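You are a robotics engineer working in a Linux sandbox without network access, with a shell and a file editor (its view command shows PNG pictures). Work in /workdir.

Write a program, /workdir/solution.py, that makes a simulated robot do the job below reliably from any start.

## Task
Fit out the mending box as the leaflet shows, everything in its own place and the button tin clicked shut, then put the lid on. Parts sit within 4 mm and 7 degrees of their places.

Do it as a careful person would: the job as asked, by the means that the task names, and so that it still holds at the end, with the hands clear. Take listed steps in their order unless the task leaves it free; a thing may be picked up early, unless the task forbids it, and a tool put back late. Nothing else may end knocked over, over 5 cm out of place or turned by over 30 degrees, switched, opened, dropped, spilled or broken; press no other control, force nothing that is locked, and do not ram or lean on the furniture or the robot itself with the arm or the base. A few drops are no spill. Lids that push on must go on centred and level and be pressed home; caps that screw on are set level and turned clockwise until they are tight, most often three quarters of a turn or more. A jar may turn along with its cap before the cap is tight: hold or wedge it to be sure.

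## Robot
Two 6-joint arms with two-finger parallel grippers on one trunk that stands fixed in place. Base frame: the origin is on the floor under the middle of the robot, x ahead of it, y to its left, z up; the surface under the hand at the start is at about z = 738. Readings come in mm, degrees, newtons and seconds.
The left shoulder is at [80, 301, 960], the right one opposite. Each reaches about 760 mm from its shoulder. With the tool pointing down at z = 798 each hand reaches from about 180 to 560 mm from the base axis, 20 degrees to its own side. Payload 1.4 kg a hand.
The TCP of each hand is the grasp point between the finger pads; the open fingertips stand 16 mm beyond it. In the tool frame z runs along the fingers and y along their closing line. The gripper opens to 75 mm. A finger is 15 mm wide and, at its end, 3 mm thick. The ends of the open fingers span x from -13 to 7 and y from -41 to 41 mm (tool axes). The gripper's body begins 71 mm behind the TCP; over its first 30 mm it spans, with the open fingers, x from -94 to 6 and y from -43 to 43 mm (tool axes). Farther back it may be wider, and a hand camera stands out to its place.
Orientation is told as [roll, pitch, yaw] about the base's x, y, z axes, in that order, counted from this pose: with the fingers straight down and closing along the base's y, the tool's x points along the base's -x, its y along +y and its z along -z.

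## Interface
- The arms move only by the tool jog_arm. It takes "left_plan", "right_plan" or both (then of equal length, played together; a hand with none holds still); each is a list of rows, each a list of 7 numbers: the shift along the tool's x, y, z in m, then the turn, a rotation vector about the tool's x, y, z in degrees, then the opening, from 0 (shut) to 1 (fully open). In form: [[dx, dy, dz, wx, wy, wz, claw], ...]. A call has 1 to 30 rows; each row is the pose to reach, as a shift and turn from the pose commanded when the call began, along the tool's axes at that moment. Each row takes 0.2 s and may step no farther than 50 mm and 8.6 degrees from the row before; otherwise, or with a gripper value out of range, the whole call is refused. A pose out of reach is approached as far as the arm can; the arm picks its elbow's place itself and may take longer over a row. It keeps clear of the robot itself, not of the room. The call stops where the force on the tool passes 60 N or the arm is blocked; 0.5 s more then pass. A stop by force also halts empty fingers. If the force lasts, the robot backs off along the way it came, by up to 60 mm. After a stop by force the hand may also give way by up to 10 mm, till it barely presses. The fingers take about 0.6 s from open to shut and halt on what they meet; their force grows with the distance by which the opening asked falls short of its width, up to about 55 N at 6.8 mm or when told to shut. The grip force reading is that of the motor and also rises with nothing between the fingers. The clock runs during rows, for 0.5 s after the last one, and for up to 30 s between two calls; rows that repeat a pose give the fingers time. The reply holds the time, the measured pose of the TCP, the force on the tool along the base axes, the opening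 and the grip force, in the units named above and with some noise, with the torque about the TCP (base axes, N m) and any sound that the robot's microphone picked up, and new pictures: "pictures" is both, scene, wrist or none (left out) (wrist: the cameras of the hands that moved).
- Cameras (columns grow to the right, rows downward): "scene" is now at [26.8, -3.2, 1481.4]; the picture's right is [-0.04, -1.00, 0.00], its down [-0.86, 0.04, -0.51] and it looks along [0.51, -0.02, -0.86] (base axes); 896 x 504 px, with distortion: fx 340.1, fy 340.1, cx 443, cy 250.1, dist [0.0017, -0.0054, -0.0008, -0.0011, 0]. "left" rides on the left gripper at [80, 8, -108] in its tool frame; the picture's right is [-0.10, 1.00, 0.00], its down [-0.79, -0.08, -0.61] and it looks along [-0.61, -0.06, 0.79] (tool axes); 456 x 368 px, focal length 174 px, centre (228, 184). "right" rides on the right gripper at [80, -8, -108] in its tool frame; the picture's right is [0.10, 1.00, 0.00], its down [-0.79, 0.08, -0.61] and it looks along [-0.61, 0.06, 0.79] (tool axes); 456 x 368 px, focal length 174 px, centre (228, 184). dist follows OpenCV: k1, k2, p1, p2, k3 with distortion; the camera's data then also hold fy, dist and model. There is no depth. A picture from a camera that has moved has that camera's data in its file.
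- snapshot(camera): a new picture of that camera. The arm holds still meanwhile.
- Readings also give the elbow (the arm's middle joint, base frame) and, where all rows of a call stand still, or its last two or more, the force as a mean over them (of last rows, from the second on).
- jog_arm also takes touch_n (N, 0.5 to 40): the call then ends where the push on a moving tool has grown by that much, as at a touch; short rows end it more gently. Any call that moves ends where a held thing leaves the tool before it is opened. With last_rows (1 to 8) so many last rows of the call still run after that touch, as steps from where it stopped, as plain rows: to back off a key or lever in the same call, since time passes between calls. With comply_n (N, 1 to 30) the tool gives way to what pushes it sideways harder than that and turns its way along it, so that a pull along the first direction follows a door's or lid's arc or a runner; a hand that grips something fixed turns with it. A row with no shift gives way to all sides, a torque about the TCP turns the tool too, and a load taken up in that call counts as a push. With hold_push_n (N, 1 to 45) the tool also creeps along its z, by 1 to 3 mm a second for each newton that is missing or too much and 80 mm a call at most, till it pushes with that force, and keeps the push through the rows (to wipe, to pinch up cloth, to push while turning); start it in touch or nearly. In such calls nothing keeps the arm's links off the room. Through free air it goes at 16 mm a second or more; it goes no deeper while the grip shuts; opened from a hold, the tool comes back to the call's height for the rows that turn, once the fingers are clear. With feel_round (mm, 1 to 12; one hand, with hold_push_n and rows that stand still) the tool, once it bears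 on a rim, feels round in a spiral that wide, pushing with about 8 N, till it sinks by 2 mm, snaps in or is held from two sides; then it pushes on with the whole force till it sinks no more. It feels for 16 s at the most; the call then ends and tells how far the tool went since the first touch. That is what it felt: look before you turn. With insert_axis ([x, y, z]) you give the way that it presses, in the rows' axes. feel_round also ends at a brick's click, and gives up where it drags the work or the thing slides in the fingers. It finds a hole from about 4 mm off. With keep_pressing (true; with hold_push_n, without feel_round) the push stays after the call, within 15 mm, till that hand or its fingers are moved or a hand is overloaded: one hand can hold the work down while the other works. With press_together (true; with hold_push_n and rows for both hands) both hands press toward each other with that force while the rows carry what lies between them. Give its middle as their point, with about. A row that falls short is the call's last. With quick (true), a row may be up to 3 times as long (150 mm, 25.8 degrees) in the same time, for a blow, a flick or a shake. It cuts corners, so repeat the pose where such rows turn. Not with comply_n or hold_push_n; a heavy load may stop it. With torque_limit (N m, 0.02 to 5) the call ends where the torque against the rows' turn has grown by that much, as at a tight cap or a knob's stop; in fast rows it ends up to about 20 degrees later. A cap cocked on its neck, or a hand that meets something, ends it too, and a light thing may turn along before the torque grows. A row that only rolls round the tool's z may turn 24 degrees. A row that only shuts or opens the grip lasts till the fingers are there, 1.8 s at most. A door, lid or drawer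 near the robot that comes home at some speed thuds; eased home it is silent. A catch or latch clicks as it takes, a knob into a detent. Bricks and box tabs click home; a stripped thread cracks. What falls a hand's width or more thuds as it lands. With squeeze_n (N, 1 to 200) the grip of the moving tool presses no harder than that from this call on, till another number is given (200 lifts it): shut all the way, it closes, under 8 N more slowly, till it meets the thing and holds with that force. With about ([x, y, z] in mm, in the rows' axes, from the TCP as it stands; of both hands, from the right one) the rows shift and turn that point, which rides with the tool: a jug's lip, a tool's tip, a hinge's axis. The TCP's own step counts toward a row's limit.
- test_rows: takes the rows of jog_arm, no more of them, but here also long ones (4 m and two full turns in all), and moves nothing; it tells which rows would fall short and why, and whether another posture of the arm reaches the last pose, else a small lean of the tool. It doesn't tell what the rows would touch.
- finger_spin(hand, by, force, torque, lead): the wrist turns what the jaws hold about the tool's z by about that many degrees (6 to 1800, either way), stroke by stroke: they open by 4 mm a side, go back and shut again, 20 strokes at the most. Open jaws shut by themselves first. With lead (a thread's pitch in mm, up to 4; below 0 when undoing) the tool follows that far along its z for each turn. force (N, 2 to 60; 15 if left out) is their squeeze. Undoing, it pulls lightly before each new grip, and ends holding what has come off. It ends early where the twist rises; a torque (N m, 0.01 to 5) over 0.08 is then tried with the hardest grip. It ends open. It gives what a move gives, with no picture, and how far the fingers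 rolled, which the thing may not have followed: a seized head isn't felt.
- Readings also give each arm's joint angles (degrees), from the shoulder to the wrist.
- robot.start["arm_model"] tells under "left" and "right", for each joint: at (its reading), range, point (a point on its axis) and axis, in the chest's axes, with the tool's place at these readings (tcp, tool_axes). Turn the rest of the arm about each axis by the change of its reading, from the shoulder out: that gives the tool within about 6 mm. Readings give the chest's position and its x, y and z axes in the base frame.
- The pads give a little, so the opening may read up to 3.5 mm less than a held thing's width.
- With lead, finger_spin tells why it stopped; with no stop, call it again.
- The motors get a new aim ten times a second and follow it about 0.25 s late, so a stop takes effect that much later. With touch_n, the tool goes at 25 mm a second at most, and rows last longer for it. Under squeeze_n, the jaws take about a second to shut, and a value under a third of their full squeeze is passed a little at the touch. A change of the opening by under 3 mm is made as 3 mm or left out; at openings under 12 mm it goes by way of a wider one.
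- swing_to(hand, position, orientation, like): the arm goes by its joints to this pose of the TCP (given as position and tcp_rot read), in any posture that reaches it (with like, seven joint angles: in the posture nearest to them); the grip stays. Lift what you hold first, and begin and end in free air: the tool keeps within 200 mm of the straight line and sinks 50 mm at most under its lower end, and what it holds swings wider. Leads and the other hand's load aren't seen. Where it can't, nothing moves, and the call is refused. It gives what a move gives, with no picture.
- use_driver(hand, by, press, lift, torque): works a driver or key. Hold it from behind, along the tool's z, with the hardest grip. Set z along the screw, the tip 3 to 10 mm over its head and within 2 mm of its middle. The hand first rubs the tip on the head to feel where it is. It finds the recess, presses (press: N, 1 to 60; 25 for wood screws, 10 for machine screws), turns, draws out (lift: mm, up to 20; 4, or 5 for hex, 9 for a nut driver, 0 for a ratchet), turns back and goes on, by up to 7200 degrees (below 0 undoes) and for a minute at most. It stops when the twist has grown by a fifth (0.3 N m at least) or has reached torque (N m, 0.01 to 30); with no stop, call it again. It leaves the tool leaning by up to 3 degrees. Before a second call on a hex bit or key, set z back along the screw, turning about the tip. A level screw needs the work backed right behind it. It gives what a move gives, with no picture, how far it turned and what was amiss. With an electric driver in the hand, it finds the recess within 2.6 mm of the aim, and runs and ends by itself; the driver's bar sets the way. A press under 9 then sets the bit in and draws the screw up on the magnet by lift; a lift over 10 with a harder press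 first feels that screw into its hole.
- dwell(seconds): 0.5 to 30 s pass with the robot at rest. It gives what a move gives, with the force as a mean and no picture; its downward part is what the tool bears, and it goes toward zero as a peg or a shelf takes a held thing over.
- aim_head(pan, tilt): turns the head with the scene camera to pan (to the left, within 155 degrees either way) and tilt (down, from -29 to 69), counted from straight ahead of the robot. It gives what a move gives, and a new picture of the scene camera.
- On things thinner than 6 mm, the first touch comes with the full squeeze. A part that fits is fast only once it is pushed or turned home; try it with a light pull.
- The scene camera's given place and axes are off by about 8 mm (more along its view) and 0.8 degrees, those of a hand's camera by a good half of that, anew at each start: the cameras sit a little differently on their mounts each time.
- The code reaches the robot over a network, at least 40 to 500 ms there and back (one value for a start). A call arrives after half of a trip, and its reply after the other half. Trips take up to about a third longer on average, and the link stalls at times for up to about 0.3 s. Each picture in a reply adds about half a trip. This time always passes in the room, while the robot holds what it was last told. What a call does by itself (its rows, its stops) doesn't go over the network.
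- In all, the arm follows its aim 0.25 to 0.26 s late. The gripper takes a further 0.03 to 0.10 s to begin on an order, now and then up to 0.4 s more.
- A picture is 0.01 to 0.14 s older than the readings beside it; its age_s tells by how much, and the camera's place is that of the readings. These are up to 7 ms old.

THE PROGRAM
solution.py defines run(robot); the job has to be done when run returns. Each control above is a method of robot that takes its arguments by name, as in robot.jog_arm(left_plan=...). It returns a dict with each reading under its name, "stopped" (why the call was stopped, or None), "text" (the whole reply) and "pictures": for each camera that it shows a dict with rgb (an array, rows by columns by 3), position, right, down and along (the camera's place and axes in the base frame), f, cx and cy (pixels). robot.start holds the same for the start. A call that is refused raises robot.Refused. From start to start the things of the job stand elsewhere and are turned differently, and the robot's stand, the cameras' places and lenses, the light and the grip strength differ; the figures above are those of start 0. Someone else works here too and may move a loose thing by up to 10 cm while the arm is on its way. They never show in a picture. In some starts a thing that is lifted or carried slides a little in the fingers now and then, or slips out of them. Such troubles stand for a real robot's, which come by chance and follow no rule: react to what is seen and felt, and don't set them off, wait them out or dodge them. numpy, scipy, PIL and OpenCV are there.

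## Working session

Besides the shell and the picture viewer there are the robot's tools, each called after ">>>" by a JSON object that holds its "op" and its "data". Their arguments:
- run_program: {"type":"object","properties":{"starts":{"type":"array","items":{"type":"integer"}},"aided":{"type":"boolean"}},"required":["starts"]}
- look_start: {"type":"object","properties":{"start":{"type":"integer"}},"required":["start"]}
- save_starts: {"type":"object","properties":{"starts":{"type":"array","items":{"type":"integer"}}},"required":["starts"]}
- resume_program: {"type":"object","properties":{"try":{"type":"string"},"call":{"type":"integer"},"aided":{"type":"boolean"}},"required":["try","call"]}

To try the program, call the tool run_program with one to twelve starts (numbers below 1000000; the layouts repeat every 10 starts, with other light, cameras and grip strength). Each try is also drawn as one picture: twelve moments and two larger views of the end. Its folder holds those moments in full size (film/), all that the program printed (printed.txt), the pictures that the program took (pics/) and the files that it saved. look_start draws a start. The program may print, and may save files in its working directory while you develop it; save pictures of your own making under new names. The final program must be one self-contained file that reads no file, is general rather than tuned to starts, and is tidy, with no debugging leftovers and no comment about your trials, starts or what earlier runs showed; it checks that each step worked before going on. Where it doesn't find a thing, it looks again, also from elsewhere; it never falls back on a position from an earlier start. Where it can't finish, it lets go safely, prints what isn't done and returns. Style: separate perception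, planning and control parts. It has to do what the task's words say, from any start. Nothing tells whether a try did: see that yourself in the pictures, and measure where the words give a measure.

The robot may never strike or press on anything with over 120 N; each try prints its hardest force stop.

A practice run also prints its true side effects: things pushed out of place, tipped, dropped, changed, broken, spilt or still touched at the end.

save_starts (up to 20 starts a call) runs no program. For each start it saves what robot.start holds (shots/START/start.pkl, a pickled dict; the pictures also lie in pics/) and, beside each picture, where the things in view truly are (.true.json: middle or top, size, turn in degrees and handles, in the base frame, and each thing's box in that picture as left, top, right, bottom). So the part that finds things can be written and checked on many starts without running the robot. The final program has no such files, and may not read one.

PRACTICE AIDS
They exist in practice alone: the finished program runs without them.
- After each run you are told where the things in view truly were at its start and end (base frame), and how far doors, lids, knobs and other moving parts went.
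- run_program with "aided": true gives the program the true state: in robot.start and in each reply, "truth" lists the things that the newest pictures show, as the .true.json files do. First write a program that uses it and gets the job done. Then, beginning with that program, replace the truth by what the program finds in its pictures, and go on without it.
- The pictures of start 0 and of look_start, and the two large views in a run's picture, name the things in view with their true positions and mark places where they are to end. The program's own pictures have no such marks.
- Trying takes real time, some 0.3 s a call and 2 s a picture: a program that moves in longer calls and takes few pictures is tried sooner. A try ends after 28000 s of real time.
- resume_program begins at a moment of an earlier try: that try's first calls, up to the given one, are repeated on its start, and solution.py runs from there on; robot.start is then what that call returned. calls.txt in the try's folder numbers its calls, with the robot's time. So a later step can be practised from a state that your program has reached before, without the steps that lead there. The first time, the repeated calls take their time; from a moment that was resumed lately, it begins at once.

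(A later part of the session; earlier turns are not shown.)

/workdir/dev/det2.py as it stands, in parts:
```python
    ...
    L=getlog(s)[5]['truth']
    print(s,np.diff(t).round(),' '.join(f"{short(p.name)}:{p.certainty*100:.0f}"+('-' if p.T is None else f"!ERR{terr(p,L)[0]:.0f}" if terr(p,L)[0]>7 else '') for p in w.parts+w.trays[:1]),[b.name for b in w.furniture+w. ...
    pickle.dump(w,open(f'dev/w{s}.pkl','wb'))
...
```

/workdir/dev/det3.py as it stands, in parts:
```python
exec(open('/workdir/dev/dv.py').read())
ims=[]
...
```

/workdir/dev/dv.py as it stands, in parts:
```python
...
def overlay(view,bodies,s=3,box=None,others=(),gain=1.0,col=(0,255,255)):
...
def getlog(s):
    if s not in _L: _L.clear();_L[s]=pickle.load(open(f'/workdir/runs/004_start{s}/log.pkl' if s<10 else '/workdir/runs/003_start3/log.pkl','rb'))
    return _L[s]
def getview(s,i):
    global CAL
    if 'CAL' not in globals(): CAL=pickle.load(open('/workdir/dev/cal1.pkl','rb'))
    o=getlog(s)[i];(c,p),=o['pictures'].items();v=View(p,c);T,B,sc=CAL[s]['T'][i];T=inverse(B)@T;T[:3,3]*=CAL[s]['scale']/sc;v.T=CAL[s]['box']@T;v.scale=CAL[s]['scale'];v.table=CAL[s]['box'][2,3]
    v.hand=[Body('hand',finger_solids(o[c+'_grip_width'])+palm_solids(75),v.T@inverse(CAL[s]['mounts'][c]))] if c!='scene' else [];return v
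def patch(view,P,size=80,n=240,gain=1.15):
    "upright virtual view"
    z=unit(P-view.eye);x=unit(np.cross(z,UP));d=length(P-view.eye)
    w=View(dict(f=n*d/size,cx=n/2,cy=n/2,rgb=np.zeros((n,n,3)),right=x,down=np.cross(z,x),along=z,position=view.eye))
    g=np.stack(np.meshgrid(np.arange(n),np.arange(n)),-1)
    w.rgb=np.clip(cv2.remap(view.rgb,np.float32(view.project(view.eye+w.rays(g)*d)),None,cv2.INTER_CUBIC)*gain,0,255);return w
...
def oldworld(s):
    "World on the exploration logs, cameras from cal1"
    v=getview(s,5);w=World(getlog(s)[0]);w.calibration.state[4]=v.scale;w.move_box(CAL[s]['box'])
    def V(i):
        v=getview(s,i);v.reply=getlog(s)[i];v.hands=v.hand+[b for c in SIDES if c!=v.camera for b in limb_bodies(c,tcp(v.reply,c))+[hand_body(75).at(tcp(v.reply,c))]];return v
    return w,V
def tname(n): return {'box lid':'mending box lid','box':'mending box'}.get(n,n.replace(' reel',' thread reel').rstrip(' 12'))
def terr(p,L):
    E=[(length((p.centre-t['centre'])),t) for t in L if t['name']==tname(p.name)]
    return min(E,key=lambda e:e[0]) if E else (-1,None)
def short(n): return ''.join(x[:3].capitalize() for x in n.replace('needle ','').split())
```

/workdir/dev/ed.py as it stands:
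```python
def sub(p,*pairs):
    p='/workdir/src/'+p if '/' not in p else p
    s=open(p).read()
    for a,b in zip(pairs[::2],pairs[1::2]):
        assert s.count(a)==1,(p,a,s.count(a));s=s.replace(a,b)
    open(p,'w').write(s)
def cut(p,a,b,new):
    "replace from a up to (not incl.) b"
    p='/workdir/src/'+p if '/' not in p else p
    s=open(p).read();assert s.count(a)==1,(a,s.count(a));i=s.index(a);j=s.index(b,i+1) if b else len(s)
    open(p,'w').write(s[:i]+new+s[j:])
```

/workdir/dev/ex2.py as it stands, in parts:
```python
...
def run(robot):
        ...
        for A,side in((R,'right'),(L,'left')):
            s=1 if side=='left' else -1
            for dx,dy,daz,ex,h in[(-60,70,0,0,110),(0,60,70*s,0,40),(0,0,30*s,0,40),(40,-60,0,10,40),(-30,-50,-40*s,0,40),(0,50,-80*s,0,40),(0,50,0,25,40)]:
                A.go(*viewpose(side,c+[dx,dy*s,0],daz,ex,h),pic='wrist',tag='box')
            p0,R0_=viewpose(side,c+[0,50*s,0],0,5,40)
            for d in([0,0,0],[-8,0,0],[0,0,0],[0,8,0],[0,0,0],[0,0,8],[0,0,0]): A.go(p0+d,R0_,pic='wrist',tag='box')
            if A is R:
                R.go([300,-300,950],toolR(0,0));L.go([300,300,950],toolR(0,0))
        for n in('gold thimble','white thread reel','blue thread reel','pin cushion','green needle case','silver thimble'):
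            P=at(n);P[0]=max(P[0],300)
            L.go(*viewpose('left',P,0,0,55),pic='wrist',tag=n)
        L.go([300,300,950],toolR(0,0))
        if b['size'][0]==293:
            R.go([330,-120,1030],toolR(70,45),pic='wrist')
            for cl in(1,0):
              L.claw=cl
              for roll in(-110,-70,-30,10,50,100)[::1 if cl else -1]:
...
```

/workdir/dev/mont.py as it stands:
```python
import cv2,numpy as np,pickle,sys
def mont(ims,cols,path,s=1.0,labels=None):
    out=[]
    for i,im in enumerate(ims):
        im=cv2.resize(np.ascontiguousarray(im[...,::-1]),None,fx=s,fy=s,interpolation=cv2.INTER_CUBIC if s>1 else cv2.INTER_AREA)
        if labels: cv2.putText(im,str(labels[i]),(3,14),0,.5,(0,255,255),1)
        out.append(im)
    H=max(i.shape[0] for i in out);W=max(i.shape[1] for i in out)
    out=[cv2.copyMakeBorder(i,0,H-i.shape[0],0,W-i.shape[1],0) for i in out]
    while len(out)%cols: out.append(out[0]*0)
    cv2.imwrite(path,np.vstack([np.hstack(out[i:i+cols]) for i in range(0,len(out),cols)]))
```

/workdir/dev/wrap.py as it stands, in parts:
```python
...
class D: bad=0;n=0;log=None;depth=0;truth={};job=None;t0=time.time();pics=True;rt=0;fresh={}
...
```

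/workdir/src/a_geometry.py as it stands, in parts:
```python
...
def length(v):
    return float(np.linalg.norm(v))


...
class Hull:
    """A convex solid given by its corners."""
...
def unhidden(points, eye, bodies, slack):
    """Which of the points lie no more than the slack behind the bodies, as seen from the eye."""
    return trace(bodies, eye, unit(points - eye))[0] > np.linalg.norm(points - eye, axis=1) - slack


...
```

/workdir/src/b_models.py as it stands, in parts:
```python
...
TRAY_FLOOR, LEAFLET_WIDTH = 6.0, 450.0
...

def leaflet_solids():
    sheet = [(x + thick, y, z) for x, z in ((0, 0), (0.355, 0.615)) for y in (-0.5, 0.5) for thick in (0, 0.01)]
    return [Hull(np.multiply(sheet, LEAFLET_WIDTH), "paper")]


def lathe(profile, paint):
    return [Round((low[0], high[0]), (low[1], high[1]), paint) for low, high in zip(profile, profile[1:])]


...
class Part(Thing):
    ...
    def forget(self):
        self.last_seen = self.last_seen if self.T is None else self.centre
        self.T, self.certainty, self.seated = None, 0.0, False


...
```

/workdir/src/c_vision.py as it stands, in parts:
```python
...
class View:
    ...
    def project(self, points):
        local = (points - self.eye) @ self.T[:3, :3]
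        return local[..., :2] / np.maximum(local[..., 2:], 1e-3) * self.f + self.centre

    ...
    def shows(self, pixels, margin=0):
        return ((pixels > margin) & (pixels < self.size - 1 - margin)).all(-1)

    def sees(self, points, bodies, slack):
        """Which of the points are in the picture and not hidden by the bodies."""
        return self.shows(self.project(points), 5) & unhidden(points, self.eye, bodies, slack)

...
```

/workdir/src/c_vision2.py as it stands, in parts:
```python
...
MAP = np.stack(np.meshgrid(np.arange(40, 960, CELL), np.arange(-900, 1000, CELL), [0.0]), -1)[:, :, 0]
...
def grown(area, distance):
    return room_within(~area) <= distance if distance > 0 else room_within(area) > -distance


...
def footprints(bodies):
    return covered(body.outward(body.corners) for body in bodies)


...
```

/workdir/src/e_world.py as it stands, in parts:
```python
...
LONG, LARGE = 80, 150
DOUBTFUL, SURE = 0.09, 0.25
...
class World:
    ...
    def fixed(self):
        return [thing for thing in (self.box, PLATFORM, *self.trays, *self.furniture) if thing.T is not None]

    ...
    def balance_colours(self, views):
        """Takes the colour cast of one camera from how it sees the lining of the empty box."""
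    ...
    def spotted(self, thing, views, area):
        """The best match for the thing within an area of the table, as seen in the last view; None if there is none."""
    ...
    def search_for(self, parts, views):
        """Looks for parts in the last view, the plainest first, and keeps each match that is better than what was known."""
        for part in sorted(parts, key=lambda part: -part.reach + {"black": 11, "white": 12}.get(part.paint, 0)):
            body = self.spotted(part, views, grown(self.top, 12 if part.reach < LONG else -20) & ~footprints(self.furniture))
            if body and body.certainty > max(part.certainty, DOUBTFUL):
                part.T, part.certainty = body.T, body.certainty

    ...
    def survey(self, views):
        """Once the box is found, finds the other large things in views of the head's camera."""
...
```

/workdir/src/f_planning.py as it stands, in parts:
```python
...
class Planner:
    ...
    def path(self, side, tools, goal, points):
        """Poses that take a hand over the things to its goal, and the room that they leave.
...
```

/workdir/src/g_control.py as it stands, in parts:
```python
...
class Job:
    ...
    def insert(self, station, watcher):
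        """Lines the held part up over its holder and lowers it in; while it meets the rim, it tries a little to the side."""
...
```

View /workdir/v/m.png

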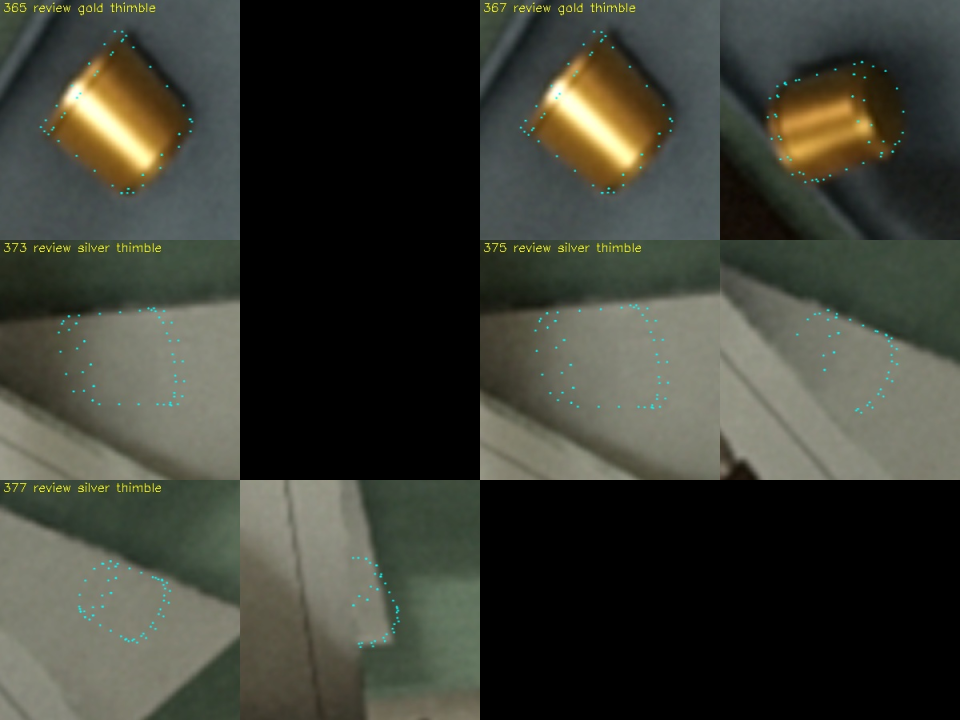

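```bash
cd /workdir && cat dev/det3.py; cat > /tmp/a.py <<'E'
exec(open('/workdir/dev/dv.py').read())
ims=[];lab=[]
for s in range(10):
    L=getlog(s);CAL=pickle.load(open('/workdir/dev/cal1.pkl','rb'))
    print(s,[(i,str(o.get('tag'))[:9]) for i,o in enumerate(L) if i>36 and o.get('pictures') and i in CAL[s]['T']])
    c=[]
    for i,o in enumerate(L):
        t=[t for t in o.get('truth',[]) if t['name']=='silver thimble']
        if t and i in CAL[s]['T'] and len(o['pictures'])==1:
            v=getview(s,i);P=np.array(t[0]['centre'])
            if v.shows(v.project(P),20) and unhidden(P[None],v.eye,v.hand,0)[0]: c.append((length(P-v.eye),i,v,P))
    c.sort(key=lambda x:x[0])
    for d,i,v,P in (c[:2]+c[-1:]): ims.append(patch(v,P,70,150).rgb.astype(np.uint8));lab.append(f'{s}:{i} {d:.0f}')
mont(ims,9,'v/m.png',labels=lab)
E
python /tmp/a.py
```

```text
exec(open('/workdir/dev/dv.py').read())
ims=[]
for s in map(int,sys.argv[1]):
    w,V=oldworld(s);S=[V(3),V(4)]
    w.balance_colours(S);w.find_top(S)
    w.steps=leaflet_steps(w.box.scale);w.parts=sum(w.steps,[]);w.best_of(w.parts[-1],S[1:],grown(w.top,-60));w.find_trays(S);w.find_top(S);w.find_furniture(S);F=w.furniture;w.furniture=[];tr=w.trays;w.trays=tr[:1]
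    im=np.uint8(np.clip(S[1].sample(S[1].project(MAP+UP*w.table))*1.2,0,255))
    im[w.mapped(S,'bare')]=(0,200,0);im[w.mapped(S,'like_tray')]=(0,0,255)
    for a,c in((w.top,(255,0,255)),(footprints(F),(255,0,0)),(footprints(tr),(255,255,0))): im[a&~grown(a,-5)]=c
    ims.append(np.ascontiguousarray(im.transpose(1,0,2)[::-1,::-1]));print(s,[b.name for b in F+tr])
mont(ims,3,f'v/a{sys.argv[1][0]}.png')
0 [(37, 'box'), (38, 'box'), (39, 'gold thim'), (40, 'white thr'), (41, 'blue thre'), (42, 'pin cushi'), (43, 'green nee'), (44, 'silver th')]
1 [(37, 'box'), (38, 'box'), (39, 'gold thim'), (40, 'white thr'), (41, 'blue thre'), (42, 'pin cushi'), (43, 'green nee'), (44, 'silver th')]
2 [(37, 'box'), (38, 'box'), (39, 'gold thim'), (40, 'white thr'), (41, 'blue thre'), (42, 'pin cushi'), (43, 'green nee'), (44, 'silver th')]
3 [(37, 'box'), (38, 'box'), (39, 'gold thim'), (40, 'white thr'), (41, 'blue thre'), (42, 'pin cushi'), (43, 'green nee'), (44, 'silver th')]
4 [(37, 'box'), (38, 'box'), (39, 'gold thim'), (40, 'white thr'), (41, 'blue thre'), (42, 'pin cushi'), (43, 'green nee'), (44, 'silver th')]
5 [(37, 'box'), (38, 'box'), (39, 'gold thim'), (40, 'white thr'), (41, 'blue thre'), (42, 'pin cushi'), (43, 'green nee'), (44, 'silver th')]
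6 [(37, 'box'), (38, 'box'), (39, 'gold thim'), (40, 'white thr'), (41, 'blue thre'), (42, 'pin cushi'), (43, 'green nee'), (44, 'silver th')]
7 [(37, 'box'), (38, 'box'), (39, 'gold thim'), (40, 'white thr'), (41, 'blue thre'), (42, 'pin cushi'), (43, 'green nee'), (44, 'silver th')]
8 [(37, 'box'), (38, 'box'), (39, 'gold thim'), (40, 'white thr'), (41, 'blue thre'), (42, 'pin cushi'), (43, 'green nee'), (44, 'silver th')]
9 [(37, 'box'), (38, 'box'), (39, 'gold thim'), (40, 'white thr'), (41, 'blue thre'), (42, 'pin cushi'), (43, 'green nee'), (44, 'silver th')]
```

View /workdir/v/m.png

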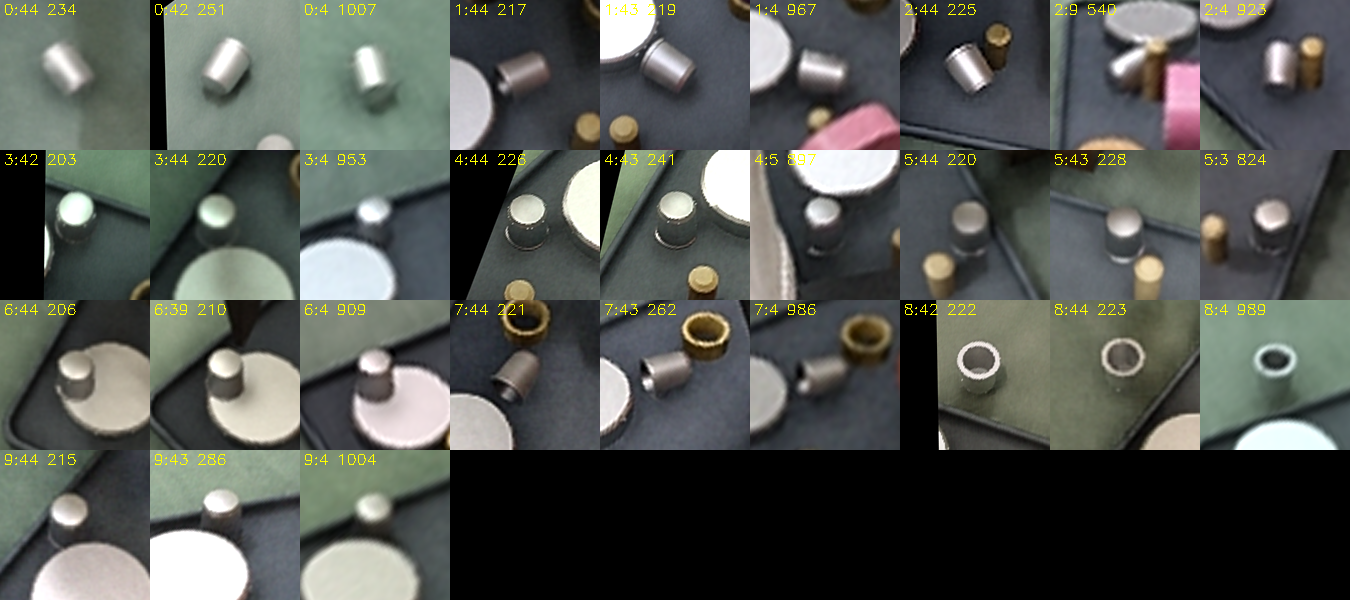

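```bash
cd /workdir && cat > dev/det4.py <<'E'
"true/false match statistics on the exploration logs"
exec(open('/workdir/dev/rp.py').read())
D.log=open('/dev/null','w');R=[]
for s in map(int,sys.argv[1]):
    w,V=oldworld(s);S=[V(3),V(4)];L=[t for i in (3,4,5) for t in getlog(s)[i]['truth']]
    w.place_camera=lambda v:v
    w.balance_colours(S);w.survey(S)
    for v in S: w.search_for([p for p in w.parts if p.certainty<SURE],[v])
    C=[V(i) for i in range(39,45)];L=[t for i in range(39,45) for t in getlog(s)[i]['truth']]+L
    B=[V(i) for i in CAL[s]['T'] if getlog(s)[i].get('tag')=='box' and 'left' in getlog(s)[i]['pictures']][:7];w.balance_colours(B)
    for v in C: v.rgb=v.rgb*w.balance[v.camera]
    print(s,'scene',' '.join(f'{short(p.name)}:{p.certainty*100:.0f}'+(f'!{terr(p,L)[0]:.0f}' if p.T is not None and terr(p,L)[0]>7 else '') for p in w.parts if p.T is None or terr(p,L)[0]>7 or p.certainty<.15),flush=True)
    small=[p for p in w.parts if p.reach<LONG]
    for p in small:
        if p.T is not None and terr(p,L)[0]>12: p.forget()
    for v in C: w.search_for([p for p in small if p.certainty<SURE],[v])
    print(s,'close',' '.join(f'{short(p.name)}:{p.certainty*100:.0f}'+(f'!{terr(p,L)[0]:.0f}' if p.T is not None and terr(p,L)[0]>7 else '') for p in small if p.T is None or terr(p,L)[0]>7 or p.certainty<.15),flush=True)
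    for p in small:
        t=[t for t in L if t['name']==tname(p.name)]
        if not t or p.paint not in('silver','gold','white','black'): continue
        c=np.array(t[0]['centre']);near=np.linalg.norm((MAP-c)[...,:2],axis=-1)<p.reach+10
        for k,v in enumerate(S[:1]+C):
            for kind,area in(('true',near),('false',grown(w.top,12)&~footprints(w.furniture)&~grown(near,25))):
                if kind=='true' and not v.sees(c[None],v.hands+w.fixed(),5)[0]: continue
                b=w.spotted(p,[v],area)
                if b is None: R.append((s,p.name,k,kind,0,0,0,length(c-v.eye),None));continue
                pv=patch(v,b.centre,3.5*b.reach,110)
                R.append((s,p.name,k,kind,b.certainty,b.agreement,length(b.centre-c),length(b.centre-v.eye),overlay(pv,[b],1)))
pickle.dump(R,open(f'/tmp/det4_{sys.argv[1][0]}.pkl','wb'))
E
(python dev/det4.py 01234 > /tmp/o1 2>&1 & python dev/det4.py 56789 > /tmp/o2 2>&1; wait); cat /tmp/o1 /tmp/o2
cat > dev/det4s.py <<'E'
import pickle,numpy as np,sys
sys.path.insert(0,'/workdir/dev');from mont import mont
R=sum((pickle.load(open(f'/tmp/det4_{k}.pkl','rb')) for k in '05'),[])
for n in sorted({r[1] for r in R}):
    T=np.array([r[4:7] for r in R if r[1]==n and r[3]=='true' and r[7]<270]).reshape(-1,3);F=np.array([r[4:7] for r in R if r[1]==n and r[3]=='false' and r[6]>15 and r[2]>0]).reshape(-1,3)
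    if len(T) and len(F): print(n,len(T),'true cert',np.percentile(T[:,0],[5,25,50]).round(2),'agr',np.percentile(T[:,1],[5,25,50]).round(2),'false',len(F),np.percentile(F[:,0],[50,90,100]).round(2),np.percentile(F[:,1],[50,90,100]).round(2))
F=sorted([r for r in R if r[3]=='false' and r[6]>15],key=lambda r:-r[4])[:26];T=sorted([r for r in R if r[3]=='true' and r[7]<270 and r[8] is not None],key=lambda r:r[4])[:39]
mont([r[8] for r in F+T],13,'/workdir/v/m.png',labels=[f'{r[0]}{r[1][0]}{r[2]} {r[4]*100:.0f} {r[5]*100:.0f}' for r in F+T])
E
python dev/det4s.py
```

```text
0 scene WhiRee:26!11 GreCas:10!20 PurCas:35!9
0 close WhiRee:26!11 GreCas:0 PurCas:35!9 SilThi:26!278
1 scene 
1 close 
2 scene GolThi:19!160
2 close GolThi:0
3 scene SilThi:16!170
3 close SilThi:25!22
4 scene SilThi:21!436 BoxLid:42!9
4 close 
5 scene LonDiv:13!17 ShoDiv2:0 BluRee:34!8
5 close BluRee:34!8
6 scene SilThi:12!1062
6 close SilThi:28!23
7 scene ShoDiv2:11!560
7 close 
8 scene SilThi:0
8 close SilThi:27!573
9 scene LonDiv:16!14 ShoDiv2:0 SilThi:38!9
9 close SilThi:38!9
black reel 2 true cert [0.33 0.33 0.33] agr [0.68 0.69 0.7 ] false 28 [0.02 0.05 0.11] [0.23 0.36 0.52]
gold thimble 25 true cert [0.06 0.24 0.32] agr [0.44 0.59 0.68] false 40 [0.08 0.22 0.29] [0.4  0.55 0.65]
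silver thimble 20 true cert [-0.    0.14  0.3 ] agr [0.37 0.49 0.64] false 57 [0.09 0.21 0.32] [0.33 0.57 0.72]
white reel 28 true cert [0.16 0.39 0.44] agr [0.42 0.63 0.7 ] false 48 [0.06 0.19 0.25] [0.25 0.47 0.79]
```

View /workdir/v/m.png

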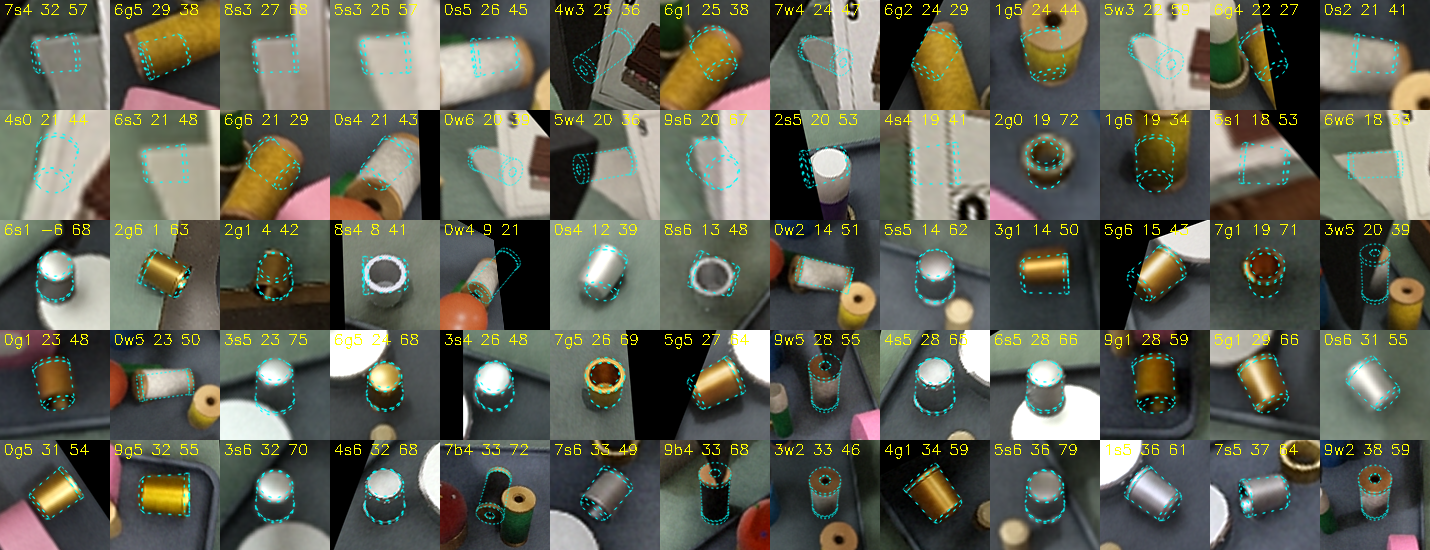

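```bash
cd /workdir && python - <<'E'
import sys;sys.path.insert(0,'dev')
from ed import *
cut('b_models.py','def leaflet_solids','def lathe','''def leaflet_solids():
    tent = [(x, y, z) for x, z in ((0, 0), (0.355, 0.615), (0.71, 0)) for y in (-0.5, 0.5)]
    return [Hull(np.multiply(tent, LEAFLET_WIDTH), "paper")]


''')
E
cat > /tmp/a.py <<'E'
exec(open('/workdir/dev/rp.py').read())
D.log=open('/dev/null','w');ims=[]
for s,ks in ((7,(42,)),(8,(41,)),(5,(41,42)),(0,(44,)),(6,(44,))):
    w,V=oldworld(s);S=[V(3),V(4)];w.place_camera=lambda v:v
    w.balance_colours(S);w.survey(S)
    for k in ks: ims.append(overlay(V(k),w.furniture,1.1))
mont(ims,3,'v/m.png')
E
python /tmp/a.py
```

```text
(no output)
```

View /workdir/v/m.png

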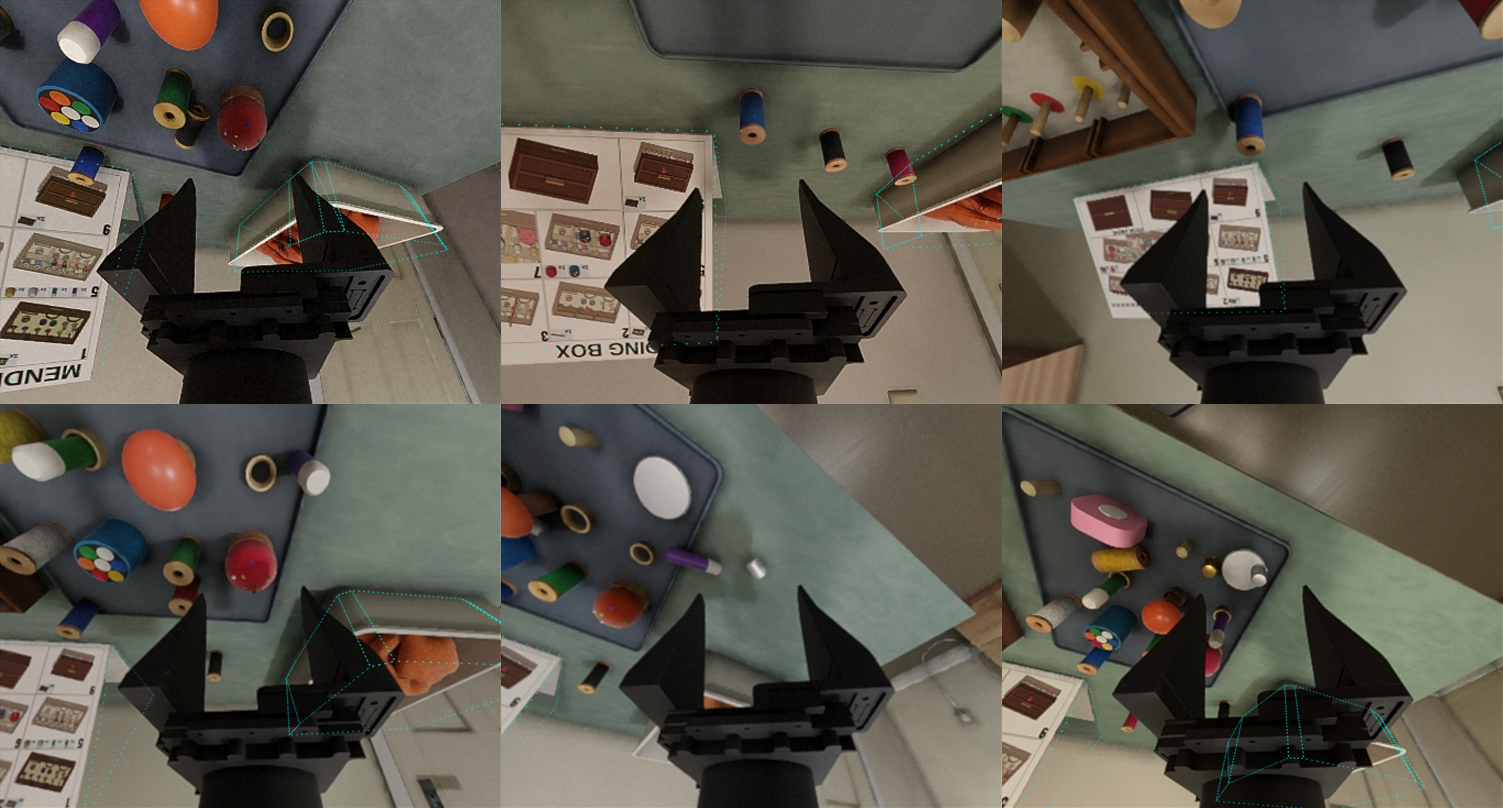

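```bash
cd /workdir && wc src/*.py && ls dev runs && cp -r src /tmp/src_bak3
```

```text
   306   1553  12670 src/a_geometry.py
   301   2189  16208 src/b_models.py
   201   1236  10422 src/c_vision.py
   199   1216  10575 src/c_vision2.py
   142    818   7013 src/d_calibration.py
   350   2298  19389 src/e_world.py
   268   1894  15724 src/f_planning.py
   444   2315  21871 src/g_control.py
  2211  13519 113872 total
dev:
arm.pkl
armfit.py
armfit2.py
armfit3.py
ba0.py
box.pkl
boxfit.py
build.py
cal1.pkl
cal1.py
cal2.py
cal3.py
cal4.pkl
cal4.py
cal5.py
cal6.py
det1.py
det1_0.pkl
det1_1.pkl
det1_2.pkl
det1_3.pkl
det1_4.pkl
det1_5.pkl
det1_6.pkl
det1_7.pkl
det1_8.pkl
det1_9.pkl
det2.py
det3.py
det4.py
det4s.py
dv.py
ed.py
ex1.py
ex2.py
ex3.py
ex5.py
ex6.py
fit2.pkl
fit2.py
fit3.py
fit4.py
hand1.pkl
hand1.py
hand2.py
hand3.py
hand4.py
hand5.py
hooks.py
kin0.py
lg.sh
mont.py
ovm.py
paint.pkl
paint.py
paint2.py
par.json
rp.py
shapes.py
stat.py
t1.py
w0.pkl
w1.pkl
w2.pkl
w3.pkl
w4.pkl
w5.pkl
w6.pkl
w7.pkl
w8.pkl
w9.pkl
wrap.py

runs:
002_start3
003_start3
004_start0
004_start1
004_start2
004_start3
004_start4
004_start5
004_start6
004_start7
004_start8
004_start9
005_start5
007_start3
008_start3
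009_start3
010_start3
011_start3
012_start3
013_start3
014_start3
```

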